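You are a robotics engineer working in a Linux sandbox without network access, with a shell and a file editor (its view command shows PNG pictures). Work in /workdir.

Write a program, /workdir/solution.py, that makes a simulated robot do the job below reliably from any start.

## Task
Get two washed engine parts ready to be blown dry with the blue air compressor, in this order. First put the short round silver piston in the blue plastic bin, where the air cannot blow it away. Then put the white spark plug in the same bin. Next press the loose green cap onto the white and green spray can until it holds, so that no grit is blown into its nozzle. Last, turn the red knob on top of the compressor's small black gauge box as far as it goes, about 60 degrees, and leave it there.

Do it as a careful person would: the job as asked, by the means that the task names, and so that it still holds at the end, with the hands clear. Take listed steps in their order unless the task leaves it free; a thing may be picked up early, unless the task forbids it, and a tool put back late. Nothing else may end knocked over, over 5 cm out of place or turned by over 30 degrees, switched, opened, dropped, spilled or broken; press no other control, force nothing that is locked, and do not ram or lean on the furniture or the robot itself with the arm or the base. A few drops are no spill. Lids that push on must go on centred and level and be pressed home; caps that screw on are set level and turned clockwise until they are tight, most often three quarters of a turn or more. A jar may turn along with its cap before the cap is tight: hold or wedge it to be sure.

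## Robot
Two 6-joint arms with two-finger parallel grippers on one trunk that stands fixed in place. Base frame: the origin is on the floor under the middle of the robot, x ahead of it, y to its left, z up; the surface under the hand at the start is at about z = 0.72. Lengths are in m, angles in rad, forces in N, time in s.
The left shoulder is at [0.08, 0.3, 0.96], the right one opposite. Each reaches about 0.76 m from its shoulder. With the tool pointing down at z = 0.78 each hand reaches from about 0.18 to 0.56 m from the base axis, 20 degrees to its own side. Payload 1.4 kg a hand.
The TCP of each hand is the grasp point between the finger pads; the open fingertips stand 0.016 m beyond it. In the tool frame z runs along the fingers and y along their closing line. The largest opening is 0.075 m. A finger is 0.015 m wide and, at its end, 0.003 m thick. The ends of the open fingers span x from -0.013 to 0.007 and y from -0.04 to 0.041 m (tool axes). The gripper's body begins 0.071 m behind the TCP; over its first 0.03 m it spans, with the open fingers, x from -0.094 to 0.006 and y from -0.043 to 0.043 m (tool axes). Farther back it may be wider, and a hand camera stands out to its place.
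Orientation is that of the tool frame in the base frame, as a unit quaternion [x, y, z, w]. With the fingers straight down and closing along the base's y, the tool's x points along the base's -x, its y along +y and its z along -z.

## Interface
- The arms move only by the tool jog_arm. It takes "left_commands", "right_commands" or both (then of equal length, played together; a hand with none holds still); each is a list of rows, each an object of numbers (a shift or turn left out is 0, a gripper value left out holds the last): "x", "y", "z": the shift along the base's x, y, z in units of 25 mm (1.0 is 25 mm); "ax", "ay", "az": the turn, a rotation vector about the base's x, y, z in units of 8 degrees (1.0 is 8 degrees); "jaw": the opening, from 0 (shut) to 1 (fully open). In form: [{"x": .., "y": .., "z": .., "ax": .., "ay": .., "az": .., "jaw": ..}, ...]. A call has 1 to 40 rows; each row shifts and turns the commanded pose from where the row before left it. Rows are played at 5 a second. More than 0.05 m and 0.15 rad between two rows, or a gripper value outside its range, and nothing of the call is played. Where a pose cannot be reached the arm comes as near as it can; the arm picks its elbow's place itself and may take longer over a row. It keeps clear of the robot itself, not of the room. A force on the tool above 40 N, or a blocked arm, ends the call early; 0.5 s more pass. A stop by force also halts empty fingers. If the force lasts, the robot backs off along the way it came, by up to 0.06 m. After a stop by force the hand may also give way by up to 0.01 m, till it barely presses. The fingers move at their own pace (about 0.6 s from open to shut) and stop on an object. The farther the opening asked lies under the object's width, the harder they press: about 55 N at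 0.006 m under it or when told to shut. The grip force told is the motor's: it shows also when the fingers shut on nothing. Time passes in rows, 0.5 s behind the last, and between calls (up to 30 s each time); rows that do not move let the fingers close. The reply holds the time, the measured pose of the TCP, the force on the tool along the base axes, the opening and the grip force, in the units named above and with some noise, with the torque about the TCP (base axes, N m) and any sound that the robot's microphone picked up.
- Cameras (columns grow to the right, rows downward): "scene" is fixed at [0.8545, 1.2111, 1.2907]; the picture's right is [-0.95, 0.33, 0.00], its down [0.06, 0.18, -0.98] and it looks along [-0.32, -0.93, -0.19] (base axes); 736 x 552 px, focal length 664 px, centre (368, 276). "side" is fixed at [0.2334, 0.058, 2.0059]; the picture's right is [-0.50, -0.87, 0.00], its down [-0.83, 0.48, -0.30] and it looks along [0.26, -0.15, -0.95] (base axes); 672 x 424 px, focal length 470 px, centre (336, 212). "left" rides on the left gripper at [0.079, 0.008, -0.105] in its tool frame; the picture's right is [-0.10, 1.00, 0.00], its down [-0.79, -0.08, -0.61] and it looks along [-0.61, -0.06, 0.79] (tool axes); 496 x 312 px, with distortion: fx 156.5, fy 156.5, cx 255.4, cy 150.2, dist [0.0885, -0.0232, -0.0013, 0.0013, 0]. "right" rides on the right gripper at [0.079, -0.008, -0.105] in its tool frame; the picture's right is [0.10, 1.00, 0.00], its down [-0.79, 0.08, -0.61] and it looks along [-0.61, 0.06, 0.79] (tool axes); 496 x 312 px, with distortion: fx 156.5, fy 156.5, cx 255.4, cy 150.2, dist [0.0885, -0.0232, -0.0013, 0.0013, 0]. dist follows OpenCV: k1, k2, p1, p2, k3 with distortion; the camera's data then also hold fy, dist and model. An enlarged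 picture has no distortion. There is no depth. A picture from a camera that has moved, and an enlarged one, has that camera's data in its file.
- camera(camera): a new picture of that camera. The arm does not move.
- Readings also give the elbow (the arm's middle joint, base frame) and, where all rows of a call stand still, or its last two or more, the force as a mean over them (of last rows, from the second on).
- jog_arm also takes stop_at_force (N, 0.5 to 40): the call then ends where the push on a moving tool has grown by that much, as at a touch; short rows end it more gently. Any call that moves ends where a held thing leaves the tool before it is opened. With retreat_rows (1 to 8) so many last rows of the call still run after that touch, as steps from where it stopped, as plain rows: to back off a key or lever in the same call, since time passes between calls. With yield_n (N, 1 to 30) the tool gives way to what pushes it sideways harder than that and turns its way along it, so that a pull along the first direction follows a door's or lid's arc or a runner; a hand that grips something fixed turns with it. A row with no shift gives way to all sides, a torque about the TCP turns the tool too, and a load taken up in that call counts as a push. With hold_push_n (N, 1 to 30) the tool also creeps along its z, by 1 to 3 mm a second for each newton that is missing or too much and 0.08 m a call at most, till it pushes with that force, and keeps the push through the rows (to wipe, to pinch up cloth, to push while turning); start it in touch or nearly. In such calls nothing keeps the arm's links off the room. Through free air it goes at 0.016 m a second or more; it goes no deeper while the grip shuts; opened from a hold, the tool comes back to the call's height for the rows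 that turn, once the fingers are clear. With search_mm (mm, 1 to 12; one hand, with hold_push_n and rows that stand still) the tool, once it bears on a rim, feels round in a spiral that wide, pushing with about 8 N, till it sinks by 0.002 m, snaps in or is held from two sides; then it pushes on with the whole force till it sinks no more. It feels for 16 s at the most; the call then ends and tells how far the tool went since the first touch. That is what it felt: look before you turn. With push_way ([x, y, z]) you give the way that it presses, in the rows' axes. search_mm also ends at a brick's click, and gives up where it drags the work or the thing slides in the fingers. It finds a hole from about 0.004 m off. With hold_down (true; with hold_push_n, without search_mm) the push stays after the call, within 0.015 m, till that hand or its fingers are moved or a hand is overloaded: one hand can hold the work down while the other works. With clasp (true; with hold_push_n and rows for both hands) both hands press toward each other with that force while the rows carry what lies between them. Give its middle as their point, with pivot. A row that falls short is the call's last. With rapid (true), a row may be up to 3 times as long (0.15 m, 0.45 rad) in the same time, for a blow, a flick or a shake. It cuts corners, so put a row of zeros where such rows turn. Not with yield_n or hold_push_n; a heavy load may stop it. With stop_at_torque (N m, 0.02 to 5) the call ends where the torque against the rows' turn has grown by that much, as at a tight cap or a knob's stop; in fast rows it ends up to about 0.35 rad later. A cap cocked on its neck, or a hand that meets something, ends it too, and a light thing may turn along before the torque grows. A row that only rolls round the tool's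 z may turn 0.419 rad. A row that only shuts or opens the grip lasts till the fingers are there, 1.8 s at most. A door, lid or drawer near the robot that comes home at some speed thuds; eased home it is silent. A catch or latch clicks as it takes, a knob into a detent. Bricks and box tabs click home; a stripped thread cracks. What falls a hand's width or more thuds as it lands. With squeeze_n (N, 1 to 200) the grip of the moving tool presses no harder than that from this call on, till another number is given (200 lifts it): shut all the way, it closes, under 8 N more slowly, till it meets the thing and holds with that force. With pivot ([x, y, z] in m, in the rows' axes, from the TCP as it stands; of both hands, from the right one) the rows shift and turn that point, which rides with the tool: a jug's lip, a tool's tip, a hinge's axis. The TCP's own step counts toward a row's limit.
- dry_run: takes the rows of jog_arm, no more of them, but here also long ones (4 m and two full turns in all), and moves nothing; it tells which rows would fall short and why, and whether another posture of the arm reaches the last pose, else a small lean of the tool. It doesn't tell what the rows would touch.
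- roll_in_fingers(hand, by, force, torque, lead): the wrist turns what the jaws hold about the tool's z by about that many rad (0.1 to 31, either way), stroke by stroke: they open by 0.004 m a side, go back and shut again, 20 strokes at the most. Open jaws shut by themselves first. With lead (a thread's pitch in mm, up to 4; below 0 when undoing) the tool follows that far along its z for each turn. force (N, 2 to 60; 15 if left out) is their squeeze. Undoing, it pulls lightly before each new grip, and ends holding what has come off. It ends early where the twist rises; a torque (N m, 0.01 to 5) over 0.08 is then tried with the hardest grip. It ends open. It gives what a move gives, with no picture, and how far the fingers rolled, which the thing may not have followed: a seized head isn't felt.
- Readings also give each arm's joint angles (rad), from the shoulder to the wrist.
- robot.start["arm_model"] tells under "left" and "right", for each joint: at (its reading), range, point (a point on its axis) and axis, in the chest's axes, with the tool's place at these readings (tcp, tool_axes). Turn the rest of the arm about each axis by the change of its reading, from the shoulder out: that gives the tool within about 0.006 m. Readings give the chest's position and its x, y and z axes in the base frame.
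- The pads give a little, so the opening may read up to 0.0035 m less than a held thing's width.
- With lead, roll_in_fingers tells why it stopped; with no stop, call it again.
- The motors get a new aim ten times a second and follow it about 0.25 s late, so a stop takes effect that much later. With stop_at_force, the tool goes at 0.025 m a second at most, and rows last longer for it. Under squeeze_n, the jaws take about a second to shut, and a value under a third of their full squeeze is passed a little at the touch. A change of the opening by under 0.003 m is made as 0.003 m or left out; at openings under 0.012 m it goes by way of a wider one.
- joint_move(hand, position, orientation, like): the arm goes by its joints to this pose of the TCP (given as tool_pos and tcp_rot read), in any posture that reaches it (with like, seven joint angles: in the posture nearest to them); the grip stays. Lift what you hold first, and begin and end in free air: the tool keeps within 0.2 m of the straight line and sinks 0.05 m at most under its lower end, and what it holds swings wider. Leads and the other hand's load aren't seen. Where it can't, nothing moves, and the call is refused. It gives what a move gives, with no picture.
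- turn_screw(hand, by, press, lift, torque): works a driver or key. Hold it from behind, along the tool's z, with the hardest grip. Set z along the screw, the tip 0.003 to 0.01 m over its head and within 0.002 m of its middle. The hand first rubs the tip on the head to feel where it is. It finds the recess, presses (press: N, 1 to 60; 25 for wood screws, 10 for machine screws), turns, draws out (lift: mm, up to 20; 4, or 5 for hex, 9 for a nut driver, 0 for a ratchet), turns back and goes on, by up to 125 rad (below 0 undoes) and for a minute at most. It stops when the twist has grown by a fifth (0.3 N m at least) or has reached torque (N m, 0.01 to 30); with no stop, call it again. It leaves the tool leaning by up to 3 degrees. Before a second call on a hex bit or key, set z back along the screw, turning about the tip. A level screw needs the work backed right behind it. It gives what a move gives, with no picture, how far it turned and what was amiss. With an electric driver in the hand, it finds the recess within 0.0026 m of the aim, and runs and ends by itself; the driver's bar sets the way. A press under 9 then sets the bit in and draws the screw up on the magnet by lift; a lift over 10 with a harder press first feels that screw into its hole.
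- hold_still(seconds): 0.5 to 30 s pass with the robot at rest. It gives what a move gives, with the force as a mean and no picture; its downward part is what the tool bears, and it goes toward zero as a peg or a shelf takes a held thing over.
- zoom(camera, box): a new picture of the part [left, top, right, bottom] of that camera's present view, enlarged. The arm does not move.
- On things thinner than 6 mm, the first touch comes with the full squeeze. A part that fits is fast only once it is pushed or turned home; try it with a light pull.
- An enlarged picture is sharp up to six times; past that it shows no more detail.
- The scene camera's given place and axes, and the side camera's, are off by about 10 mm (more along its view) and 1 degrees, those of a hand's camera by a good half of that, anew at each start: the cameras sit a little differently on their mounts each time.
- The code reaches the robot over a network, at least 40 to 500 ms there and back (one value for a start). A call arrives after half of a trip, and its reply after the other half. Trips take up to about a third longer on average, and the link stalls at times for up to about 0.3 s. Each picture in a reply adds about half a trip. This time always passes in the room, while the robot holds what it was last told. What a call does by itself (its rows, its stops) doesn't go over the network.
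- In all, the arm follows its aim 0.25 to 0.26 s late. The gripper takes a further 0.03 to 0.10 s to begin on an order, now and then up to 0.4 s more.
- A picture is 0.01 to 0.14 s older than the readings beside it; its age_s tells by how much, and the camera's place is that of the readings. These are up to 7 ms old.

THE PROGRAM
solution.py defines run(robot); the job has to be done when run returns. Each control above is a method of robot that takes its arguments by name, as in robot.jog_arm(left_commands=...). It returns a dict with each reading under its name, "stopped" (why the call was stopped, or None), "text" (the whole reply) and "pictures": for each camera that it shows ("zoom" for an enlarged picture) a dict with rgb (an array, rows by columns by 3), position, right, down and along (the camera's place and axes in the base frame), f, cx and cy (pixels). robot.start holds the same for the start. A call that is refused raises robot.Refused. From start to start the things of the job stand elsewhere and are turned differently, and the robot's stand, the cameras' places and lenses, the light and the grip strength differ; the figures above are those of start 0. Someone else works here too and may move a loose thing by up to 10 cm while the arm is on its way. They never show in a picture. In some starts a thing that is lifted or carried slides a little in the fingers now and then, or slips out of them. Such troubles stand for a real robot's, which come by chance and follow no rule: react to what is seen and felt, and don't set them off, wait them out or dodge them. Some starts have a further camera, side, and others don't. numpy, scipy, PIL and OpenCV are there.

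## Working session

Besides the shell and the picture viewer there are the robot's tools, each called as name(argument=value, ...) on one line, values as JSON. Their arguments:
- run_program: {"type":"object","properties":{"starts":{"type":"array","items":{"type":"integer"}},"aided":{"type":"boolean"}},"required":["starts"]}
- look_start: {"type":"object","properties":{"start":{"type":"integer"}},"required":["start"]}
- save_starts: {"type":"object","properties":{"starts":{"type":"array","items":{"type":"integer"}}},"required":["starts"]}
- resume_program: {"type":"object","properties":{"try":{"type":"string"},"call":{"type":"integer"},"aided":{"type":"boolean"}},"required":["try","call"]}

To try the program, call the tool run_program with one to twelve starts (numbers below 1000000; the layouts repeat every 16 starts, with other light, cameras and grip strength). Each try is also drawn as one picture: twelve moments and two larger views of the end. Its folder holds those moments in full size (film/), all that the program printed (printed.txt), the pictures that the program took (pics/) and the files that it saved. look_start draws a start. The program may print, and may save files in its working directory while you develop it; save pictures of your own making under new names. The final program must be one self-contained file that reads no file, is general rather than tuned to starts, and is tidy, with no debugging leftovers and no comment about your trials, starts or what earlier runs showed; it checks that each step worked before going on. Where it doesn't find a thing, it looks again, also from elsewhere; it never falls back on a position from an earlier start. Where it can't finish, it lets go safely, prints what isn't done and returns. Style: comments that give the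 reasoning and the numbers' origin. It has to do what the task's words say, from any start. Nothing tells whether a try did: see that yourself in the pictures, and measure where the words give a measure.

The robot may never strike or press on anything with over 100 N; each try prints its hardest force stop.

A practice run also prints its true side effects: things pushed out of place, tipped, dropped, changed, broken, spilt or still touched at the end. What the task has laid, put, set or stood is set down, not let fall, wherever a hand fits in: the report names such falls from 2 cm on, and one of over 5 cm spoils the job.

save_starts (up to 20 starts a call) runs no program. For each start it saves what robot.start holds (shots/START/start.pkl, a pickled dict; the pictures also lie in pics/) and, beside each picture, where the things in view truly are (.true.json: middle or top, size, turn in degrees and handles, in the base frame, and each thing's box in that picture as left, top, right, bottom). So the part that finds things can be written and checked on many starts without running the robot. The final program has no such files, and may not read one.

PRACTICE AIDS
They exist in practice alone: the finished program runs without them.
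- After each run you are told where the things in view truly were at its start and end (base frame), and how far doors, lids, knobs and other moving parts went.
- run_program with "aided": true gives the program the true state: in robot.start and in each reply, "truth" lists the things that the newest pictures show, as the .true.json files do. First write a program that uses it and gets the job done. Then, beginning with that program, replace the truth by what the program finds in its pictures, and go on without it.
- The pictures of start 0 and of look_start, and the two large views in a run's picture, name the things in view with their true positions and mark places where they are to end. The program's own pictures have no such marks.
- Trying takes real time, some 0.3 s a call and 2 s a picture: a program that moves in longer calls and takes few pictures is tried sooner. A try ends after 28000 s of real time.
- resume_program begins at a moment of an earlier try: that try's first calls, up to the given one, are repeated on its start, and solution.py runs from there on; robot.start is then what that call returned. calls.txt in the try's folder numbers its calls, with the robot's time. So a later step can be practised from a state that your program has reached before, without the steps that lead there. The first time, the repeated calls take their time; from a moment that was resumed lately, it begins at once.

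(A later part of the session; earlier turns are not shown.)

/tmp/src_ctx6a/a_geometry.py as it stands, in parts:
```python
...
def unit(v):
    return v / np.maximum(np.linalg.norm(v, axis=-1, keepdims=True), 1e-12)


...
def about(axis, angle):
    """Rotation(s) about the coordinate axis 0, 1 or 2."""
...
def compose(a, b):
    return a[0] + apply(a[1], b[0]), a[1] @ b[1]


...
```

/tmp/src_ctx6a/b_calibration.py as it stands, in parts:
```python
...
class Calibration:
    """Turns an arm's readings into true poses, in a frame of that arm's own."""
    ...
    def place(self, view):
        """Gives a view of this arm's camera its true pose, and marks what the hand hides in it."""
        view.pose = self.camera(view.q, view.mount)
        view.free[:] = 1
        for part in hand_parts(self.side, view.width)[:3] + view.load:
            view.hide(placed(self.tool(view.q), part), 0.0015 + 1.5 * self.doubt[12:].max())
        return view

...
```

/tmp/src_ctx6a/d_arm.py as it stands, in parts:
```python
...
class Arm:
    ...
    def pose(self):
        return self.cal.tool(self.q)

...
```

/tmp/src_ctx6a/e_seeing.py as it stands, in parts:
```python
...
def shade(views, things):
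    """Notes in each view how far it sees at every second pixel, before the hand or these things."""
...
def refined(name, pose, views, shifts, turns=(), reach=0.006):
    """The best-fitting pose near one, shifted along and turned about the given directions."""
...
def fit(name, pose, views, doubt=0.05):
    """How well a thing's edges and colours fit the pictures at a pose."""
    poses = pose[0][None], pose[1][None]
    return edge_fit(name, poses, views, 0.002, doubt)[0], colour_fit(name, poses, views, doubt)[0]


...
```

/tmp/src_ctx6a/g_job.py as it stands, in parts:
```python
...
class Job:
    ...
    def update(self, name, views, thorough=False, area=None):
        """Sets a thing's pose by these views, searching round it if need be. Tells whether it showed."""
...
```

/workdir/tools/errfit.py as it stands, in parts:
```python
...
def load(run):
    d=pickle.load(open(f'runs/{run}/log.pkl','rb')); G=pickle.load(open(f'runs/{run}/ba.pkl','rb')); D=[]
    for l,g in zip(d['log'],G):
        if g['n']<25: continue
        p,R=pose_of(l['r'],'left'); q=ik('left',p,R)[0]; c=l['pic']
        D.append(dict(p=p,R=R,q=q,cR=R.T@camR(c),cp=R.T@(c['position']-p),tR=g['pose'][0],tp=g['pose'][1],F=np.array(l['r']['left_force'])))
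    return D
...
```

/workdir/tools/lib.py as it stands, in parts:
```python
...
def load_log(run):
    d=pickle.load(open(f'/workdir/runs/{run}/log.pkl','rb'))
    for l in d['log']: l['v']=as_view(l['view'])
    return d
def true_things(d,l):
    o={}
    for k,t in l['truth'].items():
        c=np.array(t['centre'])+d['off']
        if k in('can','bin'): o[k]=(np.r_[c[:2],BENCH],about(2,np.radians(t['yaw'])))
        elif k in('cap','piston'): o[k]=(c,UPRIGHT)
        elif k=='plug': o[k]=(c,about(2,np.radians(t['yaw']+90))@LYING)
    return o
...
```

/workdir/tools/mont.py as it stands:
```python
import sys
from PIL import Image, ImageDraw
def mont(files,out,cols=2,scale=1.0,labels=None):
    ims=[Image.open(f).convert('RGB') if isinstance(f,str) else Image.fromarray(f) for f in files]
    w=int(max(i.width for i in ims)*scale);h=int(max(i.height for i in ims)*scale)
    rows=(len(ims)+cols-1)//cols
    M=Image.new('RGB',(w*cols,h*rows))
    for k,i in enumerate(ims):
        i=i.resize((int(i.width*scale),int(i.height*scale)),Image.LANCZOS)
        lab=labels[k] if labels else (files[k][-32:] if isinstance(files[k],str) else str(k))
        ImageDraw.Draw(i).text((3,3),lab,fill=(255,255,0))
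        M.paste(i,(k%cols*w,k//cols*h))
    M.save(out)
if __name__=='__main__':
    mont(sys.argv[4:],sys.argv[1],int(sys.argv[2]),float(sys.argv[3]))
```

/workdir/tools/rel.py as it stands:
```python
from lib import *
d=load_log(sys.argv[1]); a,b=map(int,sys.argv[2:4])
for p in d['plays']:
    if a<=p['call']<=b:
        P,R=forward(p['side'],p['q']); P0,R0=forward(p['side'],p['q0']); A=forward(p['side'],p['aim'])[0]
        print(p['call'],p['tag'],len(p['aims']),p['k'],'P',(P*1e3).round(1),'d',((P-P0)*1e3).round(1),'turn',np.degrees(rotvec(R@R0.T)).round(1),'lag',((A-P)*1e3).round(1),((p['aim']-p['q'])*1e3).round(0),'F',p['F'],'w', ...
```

View /tmp/k.png

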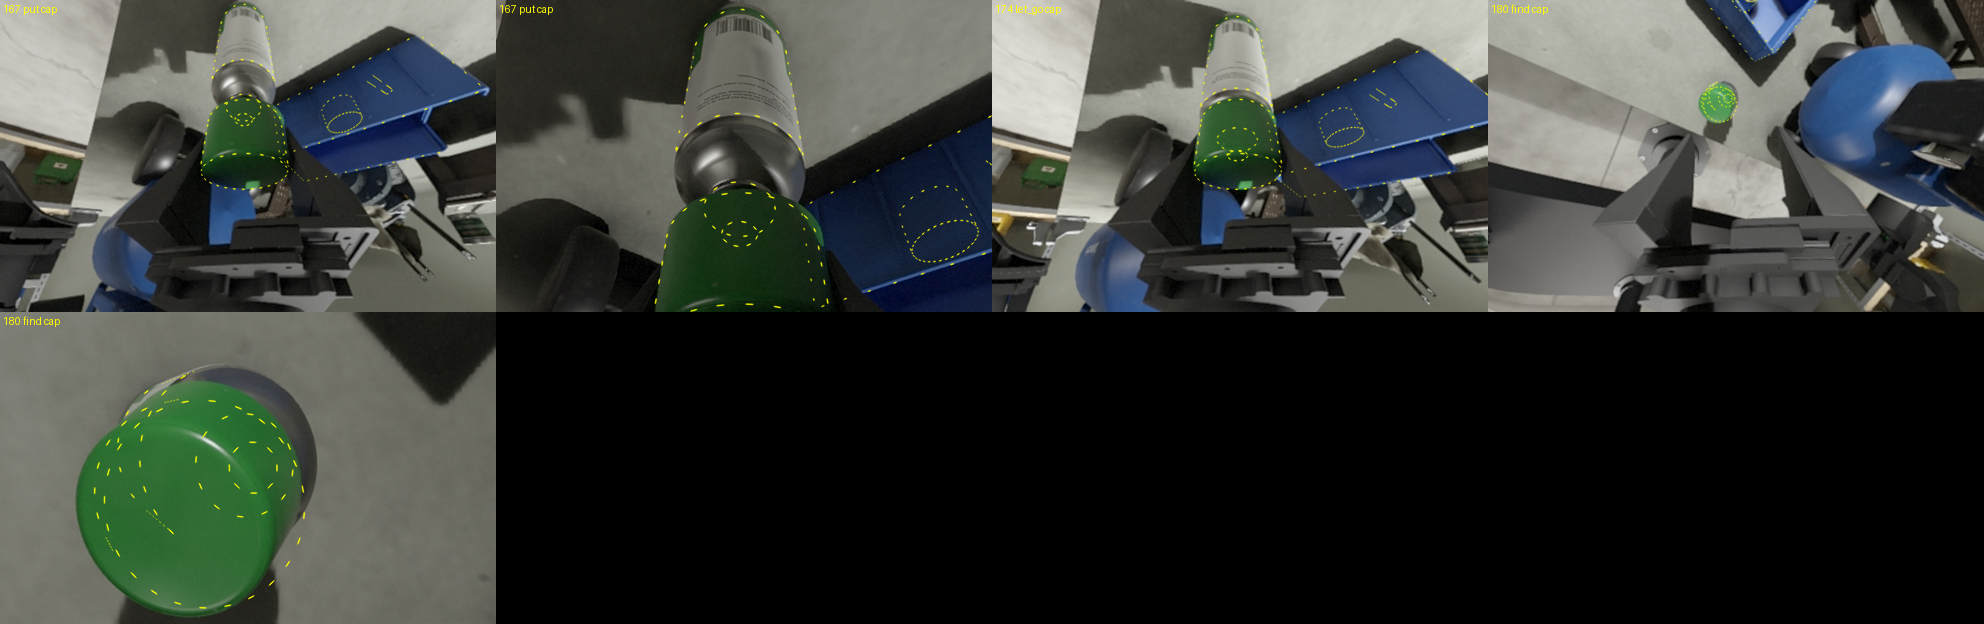

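```bash
cd /workdir; for s in 2 9 4 5; do echo == $s; sed '/> find cap/,$d' runs/025_start$s/notes.txt | grep -v "offset" | awk '!/!!/ || /let_go|bin|can/ && !/find bin/ || /take/' | cut -c1-135; done
```

```text
== 2
   0    0.0 > survey 
  49   60.0   level left 145 [0.7 0.9 1. ]
  57  103.7 > find piston
  61  113.9   update piston True err [-0.  2.  0.] fit [0.7  0.28] shown 1.00 up 1 ch 0 find piston
  61  113.9 > take piston
  61  113.9   plan piston cost 31.6 fall 27 bend 0.30 [-0.02 -0.06 -0.45 -0.23 -0.06  0.02 -0.55  0.96  0.93  0.45]
  68  153.7   update can False err [ 1. -1. -0.] fit [0.15 0.26] shown 1.00 up 1 ch 0 take piston
  68  153.7   update piston True err [ 3. -1.  0.] fit [0.73 0.28] shown 0.98 up 1 ch 0 take piston
  74  160.4    settle off [1.9 0.2 1.3] within 0.0015 calls 3 take piston
  76  163.4    !! piston [0.493, 0.223, 0.744] -> [0.486, 0.224, 0.752] -60.0 2  take piston
  77  163.4   held piston err [ 4. -1.  1.] tilt 2 true 2 w 0.0591
  77  163.4 > put piston
  77  163.4 > find bin
  82  171.4   update bin True err [2. 1. 0.] fit [0.72 0.88] shown 0.64 up 1 ch 0 find bin
  82  171.4   held piston err [-1. -1. -1.] tilt 2 true 1 w 0.0591
  82  171.4 > set_down 
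  88  182.7    settle off [ 0.4 -1.5  5. ] within 0.003 calls 0 set_down 
  91  186.3    settle off [-0.4  0.9 -2. ] within 0.0015 calls 0 set_down 
  93  188.6 > let_go piston
  94  188.6   held piston err [ 4. -1.  1.] tilt 10 true 10 w 0.0591
  94  188.6   F [ 3.2 -1.7 -1.6]
  95  189.7    !! piston [0.738, 0.018, 0.754] -> [0.738, 0.018, 0.747] -55.0 0  let_go piston
  96  191.7 > find piston
  97  194.1    settle off [-1.5  0.4 -5.2] within 0.003 calls 0 find piston
 103  201.4   update piston True err [-0.  1.  0.] fit [0.74 0.28] shown 1.00 up 1 ch 0 find piston
 103  201.4 > find plug
 107  206.4   update plug True err [0. 0. 0.] fit [0.83 1.82] shown 1.00 up 0 ch 0 find plug
 107  206.4 > take plug
 107  206.4   plan plug cost 9.5 fall 15 bend 0.38 [ 0.    0.05 -0.18 -0.08 -0.14  0.01  0.22  0.5   0.    0.19]
 113  224.8   update plug True err [0. 0. 0.] fit [0.61 1.6 ] shown 1.00 up 0 ch 0 take plug
 118  231.4    !! plug [0.475, 0.14, 0.728] -> [0.475, 0.14, 0.741] -90.0 90  take plug
 119  231.4   held plug err [ 0. -1.  1.] tilt 90 true 90 w 0.0171
 119  231.4 > put plug
 119  231.4 > find bin
 123  237.7   update bin True err [ 2.  1. -1.] fit [0.73 0.91] shown 0.72 up 1 ch 0 find bin
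 123  237.7   held plug err [-0.  2. -0.] tilt 105 true 76 w 0.0171
 123  237.7 > set_down 
 124  243.4    settle off [ 0.  -0.4  4.3] within 0.003 calls 0 set_down 
 128  247.7    settle off [-0.9  0.2 -2.2] within 0.0015 calls 0 set_down 
 130  249.5 > let_go plug
 131  249.5   held plug err [-1. -0.  0.] tilt 84 true 97 w 0.0171
 131  249.5   F [ 1.9 -1.1  0.9]
 132  250.8    !! plug [0.638, 0.057, 0.746] -> [0.637, 0.049, 0.733] -105.0 90  let_go plug
 134  253.2 > find plug
 138  261.4   update plug True err [ 3.  2. -1.] fit [0.82 1.83] shown 1.00 up 0 ch 0 find plug
== 9
   0    0.0 > survey 
  49   65.3   level left 571 [0.7 0.9 1. ]
  57  109.5 > find piston
  61  119.3   update cap False err [-2.  1.  0.] fit [0.12 0.14] shown 0.78 up 1 ch 0 find piston
  61  119.3   update piston True err [3. 4. 0.] fit [0.62 0.28] shown 1.00 up 1 ch 0 find piston
  61  119.3 > take piston
  61  119.3   plan piston cost 27.3 fall 18 bend 0.33 [-0.02 -0.05 -0.28 -0.11 -0.07  0.01  0.06  1.    0.92  0.05]
  69  164.4   update piston True err [14.  0.  0.] fit [0.72 0.28] shown 1.00 up 1 ch 0 take piston
  78  175.9    !! piston [0.501, 0.285, 0.744] -> [0.496, 0.286, 0.752] 156.0 1  take piston
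  79  175.9   held piston err [14. -0.  0.] tilt 1 true 1 w 0.0577
  79  175.9 > put piston
  79  175.9 > find bin
  83  183.8   update bin True err [ 0. -2.  0.] fit [0.7  0.91] shown 0.64 up 1 ch 0 find bin
  83  183.8   held piston err [ 8. -7. -3.] tilt 9 true 8 w 0.0577
  83  183.8 > set_down 
  92  200.5    settle off [-0.  -0.6  2.7] within 0.0015 calls 0 set_down 
  94  202.7 > let_go piston
  95  202.7   held piston err [11. -3. -2.] tilt 4 true 5 w 0.0577
  95  202.7   F [ 5.4 -3.  -0.7]
  96  204.1    !! piston [0.697, -0.009, 0.75] -> [0.697, -0.008, 0.747] 138.0 0  let_go piston
  97  206.2 > find piston
  98  209.0    settle off [ 0.6  2.8 -4.4] within 0.003 calls 0 find piston
  99  210.5    settle off [-0.5  0.8 -4.7] within 0.003 calls 0 find piston
 104  216.6   update piston True err [ 3. -4. -4.] fit [0.74 0.28] shown 1.00 up 1 ch 1 find piston
 108  222.3   update piston True err [ 2. -3. -4.] fit [0.78 0.28] shown 0.98 up 1 ch 1 find piston
 108  222.3 > find plug
 112  227.9   update plug True err [1. 2. 0.] fit [0.85 1.85] shown 1.00 up 0 ch 1 find plug
 112  227.9 > take plug
 112  227.9   plan plug cost 8.4 fall 14 bend 0.42 [ 0.    0.02 -1.39 -0.06  0.31  0.01  0.5   0.53  0.5  -0.21]
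 118  250.4   update plug True err [ 1. -1.  0.] fit [0.61 1.07] shown 1.00 up 0 ch 1 take plug
 122  255.6    settle off [0.3 0.2 2.1] within 0.0015 calls 2 take plug
 123  257.3    !! plug [0.475, 0.19, 0.728] -> [0.477, 0.189, 0.728] -92.0 90  take plug
 124  258.6    !! plug [0.477, 0.189, 0.728] -> [0.474, 0.19, 0.736] -92.0 89  take plug
 125  258.6   held plug err [-1. -1.  1.] tilt 91 true 89 w 0.0171
 125  258.6 > put plug
 125  258.6 > find bin
 129  265.5   update bin True err [ 0. -7. -1.] fit [0.72 0.9 ] shown 0.62 up 1 ch 1 find bin
 129  265.5   held plug err [-3. -6.  3.] tilt 106 true 74 w 0.0168
 129  265.5 > set_down 
 130  274.4    settle off [-1.6 -3.3  2.5] within 0.003 calls 0 set_down 
 134  279.4 > let_go plug
 135  279.4   held plug err [ 1.  3. -0.] tilt 86 true 93 w 0.0168
 135  279.4   F [-4.7  1.2  1.1]
 136  281.8    !! plug [0.63, -0.008, 0.745] -> [0.633, -0.004, 0.733] -172.0 98  let_go plug
 137  283.3    !! plug [0.633, -0.004, 0.733] -> [0.63, -0.004, 0.733] -171.0 98  let_go plug
 138  284.2 > find plug
 144  294.3   update plug True err [ 1. -2. -1.] fit [0.64 1.72] shown 1.00 up 0 ch 1 find plug
== 4
   0    0.0 > survey 
  49   77.1   level left 655 [0.7 0.9 1.1]
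  57  123.3 > find piston
  61  134.8   update piston True err [2. 3. 0.] fit [0.66 0.28] shown 1.00 up 1 ch 0 find piston
  61  134.8 > take piston
  61  134.8   plan piston cost 14.8 fall 15 bend 0.36 [ 0.02  0.02  0.17 -0.06 -0.06  0.01  0.12  0.91  0.91  0.77]
  67  177.9   update piston True err [6. 2. 0.] fit [0.82 0.28] shown 1.00 up 1 ch 0 take piston
  73  186.9    settle off [-2.  -0.6 -1.2] within 0.0015 calls 3 take piston
  75  190.4    !! piston [0.544, 0.249, 0.744] -> [0.538, 0.25, 0.751] 75.0 1  take piston
  76  190.4   held piston err [ 6. -0.  1.] tilt 1 true 1 w 0.0593
  76  190.4 > put piston
  76  190.4 > find bin
  80  199.2   update bin True err [ 0. -2.  0.] fit [0.72 0.9 ] shown 0.56 up 1 ch 0 find bin
  80  199.2   held piston err [ 3. -0. -2.] tilt 9 true 9 w 0.0593
  80  199.2 > set_down 
  87  213.3 > let_go piston
  88  213.3   held piston err [7. 1. 0.] tilt 4 true 4 w 0.0593
  88  213.3   F [-0.4  0.8 -0.7]
  89  215.2    !! piston [0.691, 0.058, 0.749] -> [0.691, 0.058, 0.747] 83.0 0  let_go piston
  91  218.6 > find piston
  96  228.1   update piston True err [2. 2. 0.] fit [0.76 0.28] shown 0.91 up 1 ch 0 find piston
  96  228.1 > find plug
 100  234.8   update plug True err [0. 2. 0.] fit [0.83 1.85] shown 1.00 up 0 ch 0 find plug
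 100  234.8 > take plug
 100  234.8   plan plug cost 27.7 fall 31 bend 0.34 [ 0.01 -0.04 -0.02 -0.48 -0.37  0.02 -0.56  0.36  0.16 -0.23]
 107  258.6   update plug True err [5. 1. 0.] fit [0.84 1.85] shown 1.00 up 0 ch 0 take plug
 111  266.0    !! plug [0.475, 0.19, 0.728] -> [0.475, 0.192, 0.728] -90.0 90  take plug
 112  267.5    !! plug [0.475, 0.192, 0.728] -> [0.473, 0.192, 0.741] -90.0 90  take plug
 113  267.5   held plug err [6. 0. 0.] tilt 90 true 90 w 0.0171
 113  267.5 > put plug
 113  267.5 > find bin
 117  276.0   update bin True err [ 0. -2. -1.] fit [0.68 0.89] shown 0.61 up 1 ch 0 find bin
 117  276.0   held plug err [ 2.  0. -0.] tilt 125 true 55 w 0.0171
 117  276.0 > set_down 
 118  283.4    settle off [-2.2 -4.3  3.3] within 0.003 calls 0 set_down 
 122  288.8    settle off [-1.4  0.9 -3.2] within 0.0015 calls 0 set_down 
 124  291.2 > let_go plug
 125  291.2   held plug err [ 4. -1.  1.] tilt 66 true 115 w 0.0171
 125  291.2   F [-5.4  2.3  1.6]
 126  293.7    !! plug [0.678, 0.0, 0.755] -> [0.667, -0.052, 0.733] -116.0 98  let_go plug
 127  295.4    !! plug [0.667, -0.052, 0.733] -> [0.665, -0.055, 0.732] -113.0 97  let_go plug
 128  296.6 > find plug
 130  300.4    settle off [ 1.  -1.5  3.5] within 0.003 calls 1 find plug
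 134  307.0   update plug False err [19. 54.  0.] fit [-0.13  0.  ] shown 1.00 up 0 ch 0 find plug
 138  313.6   update plug True err [-1. -1. -4.] fit [0.62 1.42] shown 0.95 up 0 ch 1 find plug
 142  319.2   update plug True err [ 3. -4. -4.] fit [0.79 1.74] shown 0.82 up 0 ch 1 find plug
== 5
   0    0.0 > survey 
  49   58.5   level left 585 [0.6 0.8 1. ]
  57  102.2 > find piston
  61  111.8   update piston True err [3. 3. 0.] fit [0.63 0.28] shown 1.00 up 1 ch 0 find piston
  61  111.8 > take piston
  61  111.8   plan piston cost 10.0 fall 14 bend 0.36 [-0.02  0.01 -0.26 -0.01 -0.03  0.01  0.27  0.94  0.96  0.89]
  69  155.0   update piston True err [6. 1. 0.] fit [0.8  0.28] shown 0.98 up 1 ch 0 take piston
  74  161.8    !! piston [0.616, 0.324, 0.744] -> [0.61, 0.324, 0.75] 145.0 2  take piston
  75  161.8   held piston err [6. 0. 1.] tilt 2 true 2 w 0.0591
  75  161.8 > put piston
  75  161.8 > find bin
  79  169.2   update bin True err [-0. -3.  0.] fit [0.74 0.91] shown 0.57 up 1 ch 0 find bin
  79  169.2   held piston err [ 1. -3. -1.] tilt 7 true 7 w 0.0591
  79  169.2 > set_down 
  82  176.0    settle off [-0.8  0.4  2.8] within 0.0015 calls 0 set_down 
  84  178.0 > let_go piston
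  85  178.0   held piston err [ 4. -3. -1.] tilt 2 true 2 w 0.0591
  85  178.0   F [ 3.8 -2.2 -0.6]
  86  179.2    !! piston [0.71, 0.039, 0.751] -> [0.707, 0.043, 0.747] 112.0 0  let_go piston
  88  182.0 > find piston
  92  188.2   update piston True err [ 0. -3.  0.] fit [0.73 0.28] shown 0.89 up 1 ch 1 find piston
  96  192.9   update piston True err [ 0. -3.  0.] fit [0.74 0.28] shown 1.00 up 1 ch 1 find piston
  96  192.9 > find plug
 100  198.2   update plug True err [-1.  0.  0.] fit [0.84 1.86] shown 1.00 up 0 ch 1 find plug
 100  198.2 > take plug
 100  198.2   plan plug cost 22.0 fall 29 bend 0.35 [-0.01 -0.06 -0.23 -0.28 -0.08  0.02 -0.24  0.61  0.    0.41]
 106  220.3   update plug True err [9. 2. 0.] fit [0.56 1.59] shown 1.00 up 0 ch 1 take plug
 112  228.4    !! plug [0.474, 0.139, 0.728] -> [0.471, 0.14, 0.739] -91.0 89  take plug
 113  228.4   held plug err [10.  1.  1.] tilt 91 true 89 w 0.0089
 113  228.4 > put plug
 113  228.4 > find bin
 118  236.1   update bin True err [-0. -3. -1.] fit [0.76 0.9 ] shown 0.56 up 1 ch 1 find bin
 118  236.1   held plug err [ 6.  4. -2.] tilt 117 true 64 w 0.0089
 118  236.1 > set_down 
 119  242.0    settle off [2.  1.4 4.4] within 0.003 calls 0 set_down 
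 124  247.3 > let_go plug
 125  247.3   held plug err [11. -5.  2.] tilt 76 true 104 w 0.0089
 125  247.3   F [-7.4  1.2 -0.4]
 126  248.6    !! plug [0.708, 0.106, 0.751] -> [0.698, 0.11, 0.733] -74.0 98  let_go plug
 127  249.9    !! plug [0.698, 0.11, 0.733] -> [0.697, 0.113, 0.733] -75.0 98  let_go plug
 128  250.7 > find plug
 132  258.8   update plug True err [ 5. -1. -5.] fit [0.85 1.74] shown 0.82 up 0 ch 2 find plug
 136  262.9   update plug True err [ 3. -5. -5.] fit [0.85 1.81] shown 1.00 up 0 ch 2 find plug
```

```bash
cd /workdir/tools; python rel.py 025_start2 86 95 | cut -c1-200; python rel.py 025_start4 81 89| cut -c1-200;  grep "set_down" ../runs/025_start4/notes.txt | head -9 | cut -c1-100
```

```text
86 set_down  4 {} P [740.1  17.5 902.1] d [  7.6   1.  -21.6] turn [ 0.4 -0.5  0.2] lag [ 8.  -0.1 14.4] [  5.  11. -29. -39.   7.  11.] F [-10.3, 4.2, -0.8] w 0.0591
87 set_down  4 {} P [745.1  16.2 877.3] d [  5.   -1.3 -24.8] turn [-0.1  0.1 -0.4] lag [ 6.3 -0.5 11.3] [  4.   9. -23. -33.   4.  -5.] F [-2.0, -0.5, -0.5] w 0.0591
88 set_down  4 {} P [744.4  14.8 854.1] d [ -0.7  -1.4 -23.2] turn [-0.2  1.3  0.7] lag [ 5.6 -0.2  6.5] [  4.  18. -33. -18.   5.  -1.] F [-9.1, 4.1, 1.2] w 0.0591
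89 set_down  4 {} P [742.   16.4 825.6] d [ -2.4   1.6 -28.5] turn [ 0.   2.3 -0.4] lag [ 5.  -2.2  9.8] [  0.   7. -21. -25.   2.  -1.] F [-13.7, 5.4, 2.7] w 0.0591
90 set_down  2 {} P [740.3  13.9 814.3] d [ -1.7  -2.5 -11.3] turn [0.3 0.8 0.1] lag [ 3.7 -3.6  9.7] [ -4.  -4.   3. -38.  -4.  -3.] F [-10.9, 4.6, 1.7] w 0.0591
91 set_down  3 {} P [739.3  16.6 795.8] d [ -1.    2.7 -18.5] turn [0.2 0.4 0.2] lag [ 5.2 -2.1  8.6] [ -1.   2.  -1. -47.  -5.   2.] F [-4.1, 0.6, 1.1] w 0.0591
92 set_down  2 {} P [740.   14.3 791.1] d [ 0.7 -2.3 -4.7] turn [-0.1 -0.6  0.1] lag [ 4.1 -2.8  8.2] [ -2.  -2.   7. -47.   0.   4.] F [10.4, -3.2, -2.6] w 0.0591
93 set_down  1 {'rest': 1} P [735.2  16.5 779.4] d [ -4.8   2.2 -11.7] turn [0.7 1.7 0. ] lag [ 4.6 -3.3 12.4] [ -2.  -3. -14. -18.   1.   4.] F [3.2, -1.7, -1.6] w 0.0591
95 let_go piston 0 {'rest': 2, 'jaw': 0.069, 'squeeze_n': 200} P [736.6  16.4 782.1] d [ 1.4 -0.1  2.7] turn [-0.2 -0.4 -0.1] lag [ 3.2 -3.2  9.7] [ -3.  -5.  -6. -17.  -1.   4.] F [-2.6, 1.7, 0.0] w 
81 set_down  11 {} P [685.5  36.5 839.2] d [ 144.1  -26.1 -127.1] turn [ -0.9 -10.3  13.7] lag [7.6 1.1 4.3] [  5.  31. -64.  11. -10.  -8.] F [-11.6, 6.9, 0.5] w 0.0589
82 set_down  1 {} P [686.   37.1 836.7] d [ 0.5  0.6 -2.5] turn [-0. -0. -0.] lag [6.7 1.7 2.7] [  4.  20. -36.  -7. -12.  -9.] F [-0.8, -0.5, -0.1] w 0.0589
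83 set_down  4 {} P [689.9  50.2 807.7] d [  3.9  13.1 -29. ] turn [0.7 1.4 2. ] lag [ 8.  -0.2  7.9] [  2.  27. -66.   7. -15.  -4.] F [-14.2, 7.4, 0.2] w 0.0589
84 set_down  2 {} P [692.2  54.9 800.5] d [ 2.3  4.7 -7.2] turn [0.7 0.2 0.5] lag [7.2 1.1 5.3] [  3.  26. -55.   1. -14.   2.] F [-9.3, 4.8, 0.8] w 0.0589
85 set_down  3 {} P [691.5  52.3 782.3] d [ -0.7  -2.6 -18.2] turn [-0.  -0.1 -0.2] lag [ 6.  -2.1  4.4] [ -1.  26. -54.   3.  -9.  -6.] F [1.4, -1.1, -0.5] w 0.0589
86 set_down  2 {} P [692.5  53.9 774.4] d [ 1.   1.6 -7.9] turn [-0.3  0.1  0.5] lag [ 7.1 -1.4  6.4] [  3.  16. -39.  -9.   1.  -2.] F [-10.2, 4.8, 0.3] w 0.0589
87 set_down  1 {'rest': 1} P [689.2  56.1 765.3] d [-3.3  2.2 -9.1] turn [ 0.2  0.5 -0. ] lag [ 3.5 -0.2  2.1] [  2.  25. -57.  26.  -1.  -2.] F [-0.4, 0.8, -0.7] w 0.0593
89 let_go piston 0 {'rest': 2, 'jaw': 0.069, 'squeeze_n': 200} P [690.4  55.5 765.4] d [ 1.2 -0.6  0.1] turn [-0.3 -0.5 -0. ] lag [2.3 0.4 2. ] [  2.  30. -73.  48.  -2.  -2.] F [6.5, -3.6, -0.4] w 0.
  80  199.2 > set_down 
  81  205.1    !! piston [0.542, 0.063, 0.952] -> [0.688, 0.036, 0.824] 80.0 7  set_down 
  82  206.2    !! piston [0.688, 0.036, 0.824] -> [0.689, 0.037, 0.821] 80.0 7  set_down 
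  83  207.9    !! piston [0.689, 0.037, 0.821] -> [0.693, 0.051, 0.792] 82.0 6  set_down 
  84  209.2    !! piston [0.693, 0.051, 0.792] -> [0.695, 0.056, 0.785] 82.0 5  set_down 
  85  210.7    !! piston [0.695, 0.056, 0.785] -> [0.695, 0.056, 0.766] 82.0 5  set_down 
  86  212.0    !! piston [0.695, 0.056, 0.766] -> [0.695, 0.055, 0.759] 83.0 6  set_down 
  87  213.3    !! piston [0.695, 0.055, 0.759] -> [0.691, 0.058, 0.749] 82.0 4  set_down 
 117  276.0 > set_down 
```

```bash
cd /workdir/tools; cat > pre1.py <<'EOF'
from lib import *
for run in sys.argv[1:]:
    d=load_log(run); L=d['log']
    for i,l in enumerate(L[:-1]):
        if l['tag'].startswith('take') and L[i+1]['tag']==l['tag'] and L[i+1]['call']==l['call']+1 and not l['v'].load:
            name=l['tag'].split()[1]; V=[l['v'],L[i+1]['v']]; T=true_things(d,l)
            if name not in T: continue
            t=T[name]
            if name=='plug' and t[1][0,2]<0: t=(t[0],about(2,np.pi)@t[1])
            shade(V,{k:v for k,v in T.items() if k!=name}); s=unit(t[0]-V[0].pose[0]); a=unit(np.cross(s,Z)); b=np.cross(a,s); turns=[Z] if name=='plug' else ()
            o='%s %d %s el %2.0f ax %.2f'%(run,l['call'],name,np.degrees(np.arcsin(-s[2])),abs(s@t[1][:,2])); h=unit(s*(1,1,0)); M=np.array([h,a,Z])
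            for sh in([X,Y],[a,b],np.eye(3)):
                p=refined(name,t,V,sh,turns); p=refined(name,p,V,sh,turns,.003); o+=' | %s %.2f'%(str((M@(p[0]-t[0])*1e3).round().astype(int)).ljust(13),fit(name,p,V,.15)[0])
            print(o,flush=True)
EOF
export OMP_NUM_THREADS=1; python pre1.py 021_start0 021_start8 022_start2 022_start5 022_start9 022_start12 025_start2 025_start4 025_start5 025_start9 | sort -k3,3 -s
```

```text
021_start0 157 cap el 46 ax 0.72 | [-4  1  0]    0.69 | [-3  0 -3]    0.77 | [-3  0 -3]    0.77
021_start0 210 cap el 55 ax 0.82 | [-1 -1  0]    0.72 | [-1 -1  0]    0.73 | [ 2 -2 -3]    0.76
021_start8 176 cap el 24 ax 0.41 | [5 0 0]       0.66 | [1 2 3]       0.76 | [1 1 3]       0.77
022_start12 266 cap el 40 ax 0.65 | [0 0 0]       0.82 | [0 0 0]       0.81 | [0 0 0]       0.82
025_start2 149 cap el 42 ax 0.67 | [0 0 0]       0.74 | [-1  0 -1]    0.79 | [ 1  0 -2]    0.80
025_start4 152 cap el 40 ax 0.64 | [-1 -1  0]    0.69 | [-1 -1 -1]    0.68 | [-1 -1  0]    0.69
025_start5 149 cap el 50 ax 0.76 | [-1  4  0]    0.80 | [-1  4 -1]    0.80 | [-1  4  0]    0.80
025_start9 154 cap el 24 ax 0.41 | [2 0 0]       0.66 | [1 1 1]       0.67 | [0 1 1]       0.66
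021_start0 68 piston el 40 ax 0.64 | [ 0 -2  0]    0.82 | [ 0 -2  0]    0.83 | [ 1 -2 -1]    0.84
021_start8 69 piston el 49 ax 0.75 | [4 0 0]       0.80 | [2 0 2]       0.79 | [5 0 0]       0.85
022_start2 67 piston el 16 ax 0.28 | [ 0 -2  0]    0.61 | [ 0 -2 -1]    0.61 | [ 9 -2 -2]    0.71
022_start2 77 piston el 22 ax 0.38 | [0 2 0]       0.58 | [0 2 0]       0.59 | [ 7  1 -2]    0.68
022_start2 99 piston el 23 ax 0.38 | [-4  2  0]    0.43 | [-1  0 -2]    0.59 | [ 9  0 -4]    0.71
022_start5 67 piston el 24 ax 0.41 | [10  0  0]    0.74 | [1 1 3]       0.73 | [8 0 1]       0.79
022_start9 67 piston el 19 ax 0.33 | [14  1  0]    0.59 | [1 0 4]       0.63 | [6 0 3]       0.69
022_start9 81 piston el 24 ax 0.41 | [10  2  0]    0.82 | [1 2 3]       0.85 | [4 1 2]       0.84
022_start9 106 piston el 23 ax 0.39 | [8 3 0]       0.68 | [1 3 3]       0.68 | [5 3 1]       0.73
022_start12 68 piston el 23 ax 0.39 | [ 9 -3  0]    0.79 | [ 1 -2  2]    0.84 | [ 3 -2  2]    0.85
025_start2 67 piston el 25 ax 0.43 | [ 4 -1  0]    0.75 | [ 1 -1  1]    0.71 | [ 7 -1 -1]    0.76
025_start4 66 piston el 28 ax 0.47 | [ 7 -2  0]    0.81 | [ 1 -1  2]    0.85 | [ 3 -2  2]    0.86
025_start5 68 piston el 27 ax 0.46 | [7 0 0]       0.82 | [1 0 2]       0.75 | [6 0 0]       0.80
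025_start9 68 piston el 25 ax 0.42 | [15  3  0]    0.67 | [2 1 4]       0.78 | [6 1 3]       0.84
021_start0 122 plug el 24 ax 0.91 | [-7 -2  0]    0.60 | [ 2 -3  3]    0.56 | [ 4 -3  3]    0.60
021_start8 122 plug el 26 ax 0.90 | [1 1 0]       0.73 | [-4 -6 -9]    0.33 | [12 -1  8]    0.45
021_start8 136 plug el 35 ax 0.82 | [15  0  0]    0.55 | [5 0 7]       0.48 | [9 0 6]       0.51
022_start12 156 plug el 30 ax 0.86 | [ 9 -2  0]    0.66 | [ 2 -1  3]    0.64 | [ 4 -2  3]    0.62
025_start2 112 plug el 41 ax 0.75 | [4 0 0]       0.75 | [2 0 2]       0.75 | [3 0 1]       0.75
025_start4 106 plug el 46 ax 0.69 | [ 5 -2  0]    0.85 | [ 2 -2  2]    0.84 | [ 4 -2  1]    0.85
025_start5 105 plug el 35 ax 0.81 | [ 9 -3  0]    0.58 | [ 2 -2  3]    0.56 | [-1 -2  5]    0.54
025_start9 117 plug el 36 ax 0.80 | [11  0  0]    0.62 | [3 0 4]       0.60 | [8 0 2]       0.61
```

```bash
cd /workdir/tools; cat > inhand.py <<'EOF'
from lib import *
for run in sys.argv[1:]:
    d=load_log(run); L=d['log']; cal=Calibration('left'); cal.__dict__.update(d['arms']['left'][0])
    for i,l in enumerate(L[:-1]):
        if l['tag'] in('put cap','find can') and L[i+1]['tag']==l['tag'] and L[i+1]['call']==l['call']+1 and l['v'].load:
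            V=[l['v'],L[i+1]['v']]; T=true_things(d,l); shade(V,{}); can=refined('can',T['can'],V,[X,Y]); sp=l['v'].load[0]
            tool=cal.tool(V[0].q); c=sp[:,:3].mean(0); ax=unit(sp[-20:,:3].mean(0)-sp[:20,:3].mean(0)); held=compose(tool,(c,np.c_[np.cross(Y,ax),Y,ax]))
            for v in V: v.load=[]; cal.place(v)
            shade(V,{}); t=T['cap'][0]-T['can'][0]; h=unit(np.cross(tool[1][:,1],Z)); M=np.array([h,tool[1][:,1],Z])
            f=lambda p:'%s t%3.0f %.2f'%(str((M@(p[0]-can[0]-t)*1e3).round().astype(int)).ljust(11),np.degrees(np.arcsin(p[1][:,2]@h)),fit('cap',p,V,.15)[0])
            o='%s %d %s true tilt %s '%(run,l['call'],l['tag'],l['truth']['cap']['tilt'])+f(held)
            for sh,tu in(([tool[1][:,0],tool[1][:,2]],[]),([tool[1][:,0],tool[1][:,2]],[tool[1][:,1]]),(tool[1].T,[tool[1][:,1]])):
                p=refined('cap',held,V,sh,tu); o+=' | '+f(p)
            print(o,flush=True)
EOF
export OMP_NUM_THREADS=1; python inhand.py 021_start0 021_start8 022_start12 025_start2 025_start4 025_start5 025_start9
```

```text
021_start0 170 put cap true tilt 0 [-5  1  1]  t  0 0.26 | [ 2  1 -5]  t  0 0.44 | [ 3  1 -5]  t -1 0.44 | [-1  0 -2]  t  3 0.56
021_start0 218 put cap true tilt 8 [1 1 0]     t -0 0.48 | [ 2  1 -3]  t -0 0.60 | [ 2  1 -4]  t -3 0.64 | [ 1  0 -4]  t -2 0.67
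021_start8 189 put cap true tilt 1 [-3  1 -2]  t -1 0.23 | [-4  1  0]  t -1 0.75 | [-2  1 -1]  t  2 0.73 | [-2  2 -3]  t  7 0.73
022_start12 278 put cap true tilt 0 [-4  0 -1]  t  0 0.48 | [-4  0  1]  t  0 0.66 | [ 0  0 -5]  t  9 0.65 | [-3 -1  0]  t  1 0.68
025_start2 160 find can true tilt 13 [-2  1 -1]  t 13 0.59 | [ 2  1 -5]  t 13 0.62 | [ 3  1 -6]  t 15 0.62 | [ 3  1 -6]  t 15 0.62
025_start2 165 put cap true tilt 1 [-2  0 -3]  t -0 0.55 | [ 0  0 -3]  t -0 0.63 | [-2  0 -2]  t  2 0.64 | [ 2 -2 -4]  t -4 0.61
025_start4 164 find can true tilt 4 [-2 -1  1]  t -0 0.56 | [-1 -1 -2]  t -0 0.74 | [-2 -1 -1]  t -1 0.74 | [-2 -2 -1]  t -2 0.72
025_start4 169 put cap true tilt 2 [0 0 1]     t -0 0.47 | [-4  0  2]  t -0 0.61 | [-4  0  2]  t -2 0.63 | [-4  0  2]  t -1 0.60
025_start5 160 find can true tilt 5 [-4  0  0]  t -0 0.50 | [-3  0  0]  t -0 0.60 | [ 2  0 -6]  t  6 0.58 | [ 3  1 -5]  t  4 0.59
025_start5 166 put cap true tilt 0 [-3  1  0]  t  0 0.56 | [ 2  1 -6]  t  0 0.55 | [ 3  1 -7]  t  5 0.58 | [ 2  1 -7]  t  4 0.59
025_start9 164 find can true tilt 18 [-5 -1 -1]  t 18 0.34 | [-4 -1  1]  t 18 0.80 | [-4 -1  0]  t 20 0.80 | [-5  0  0]  t 21 0.82
025_start9 168 put cap true tilt 0 [-4  0 -1]  t -0 0.31 | [-6  0  2]  t -0 0.73 | [-4  0  0]  t  5 0.75 | [-4  1 -2]  t  7 0.73
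```

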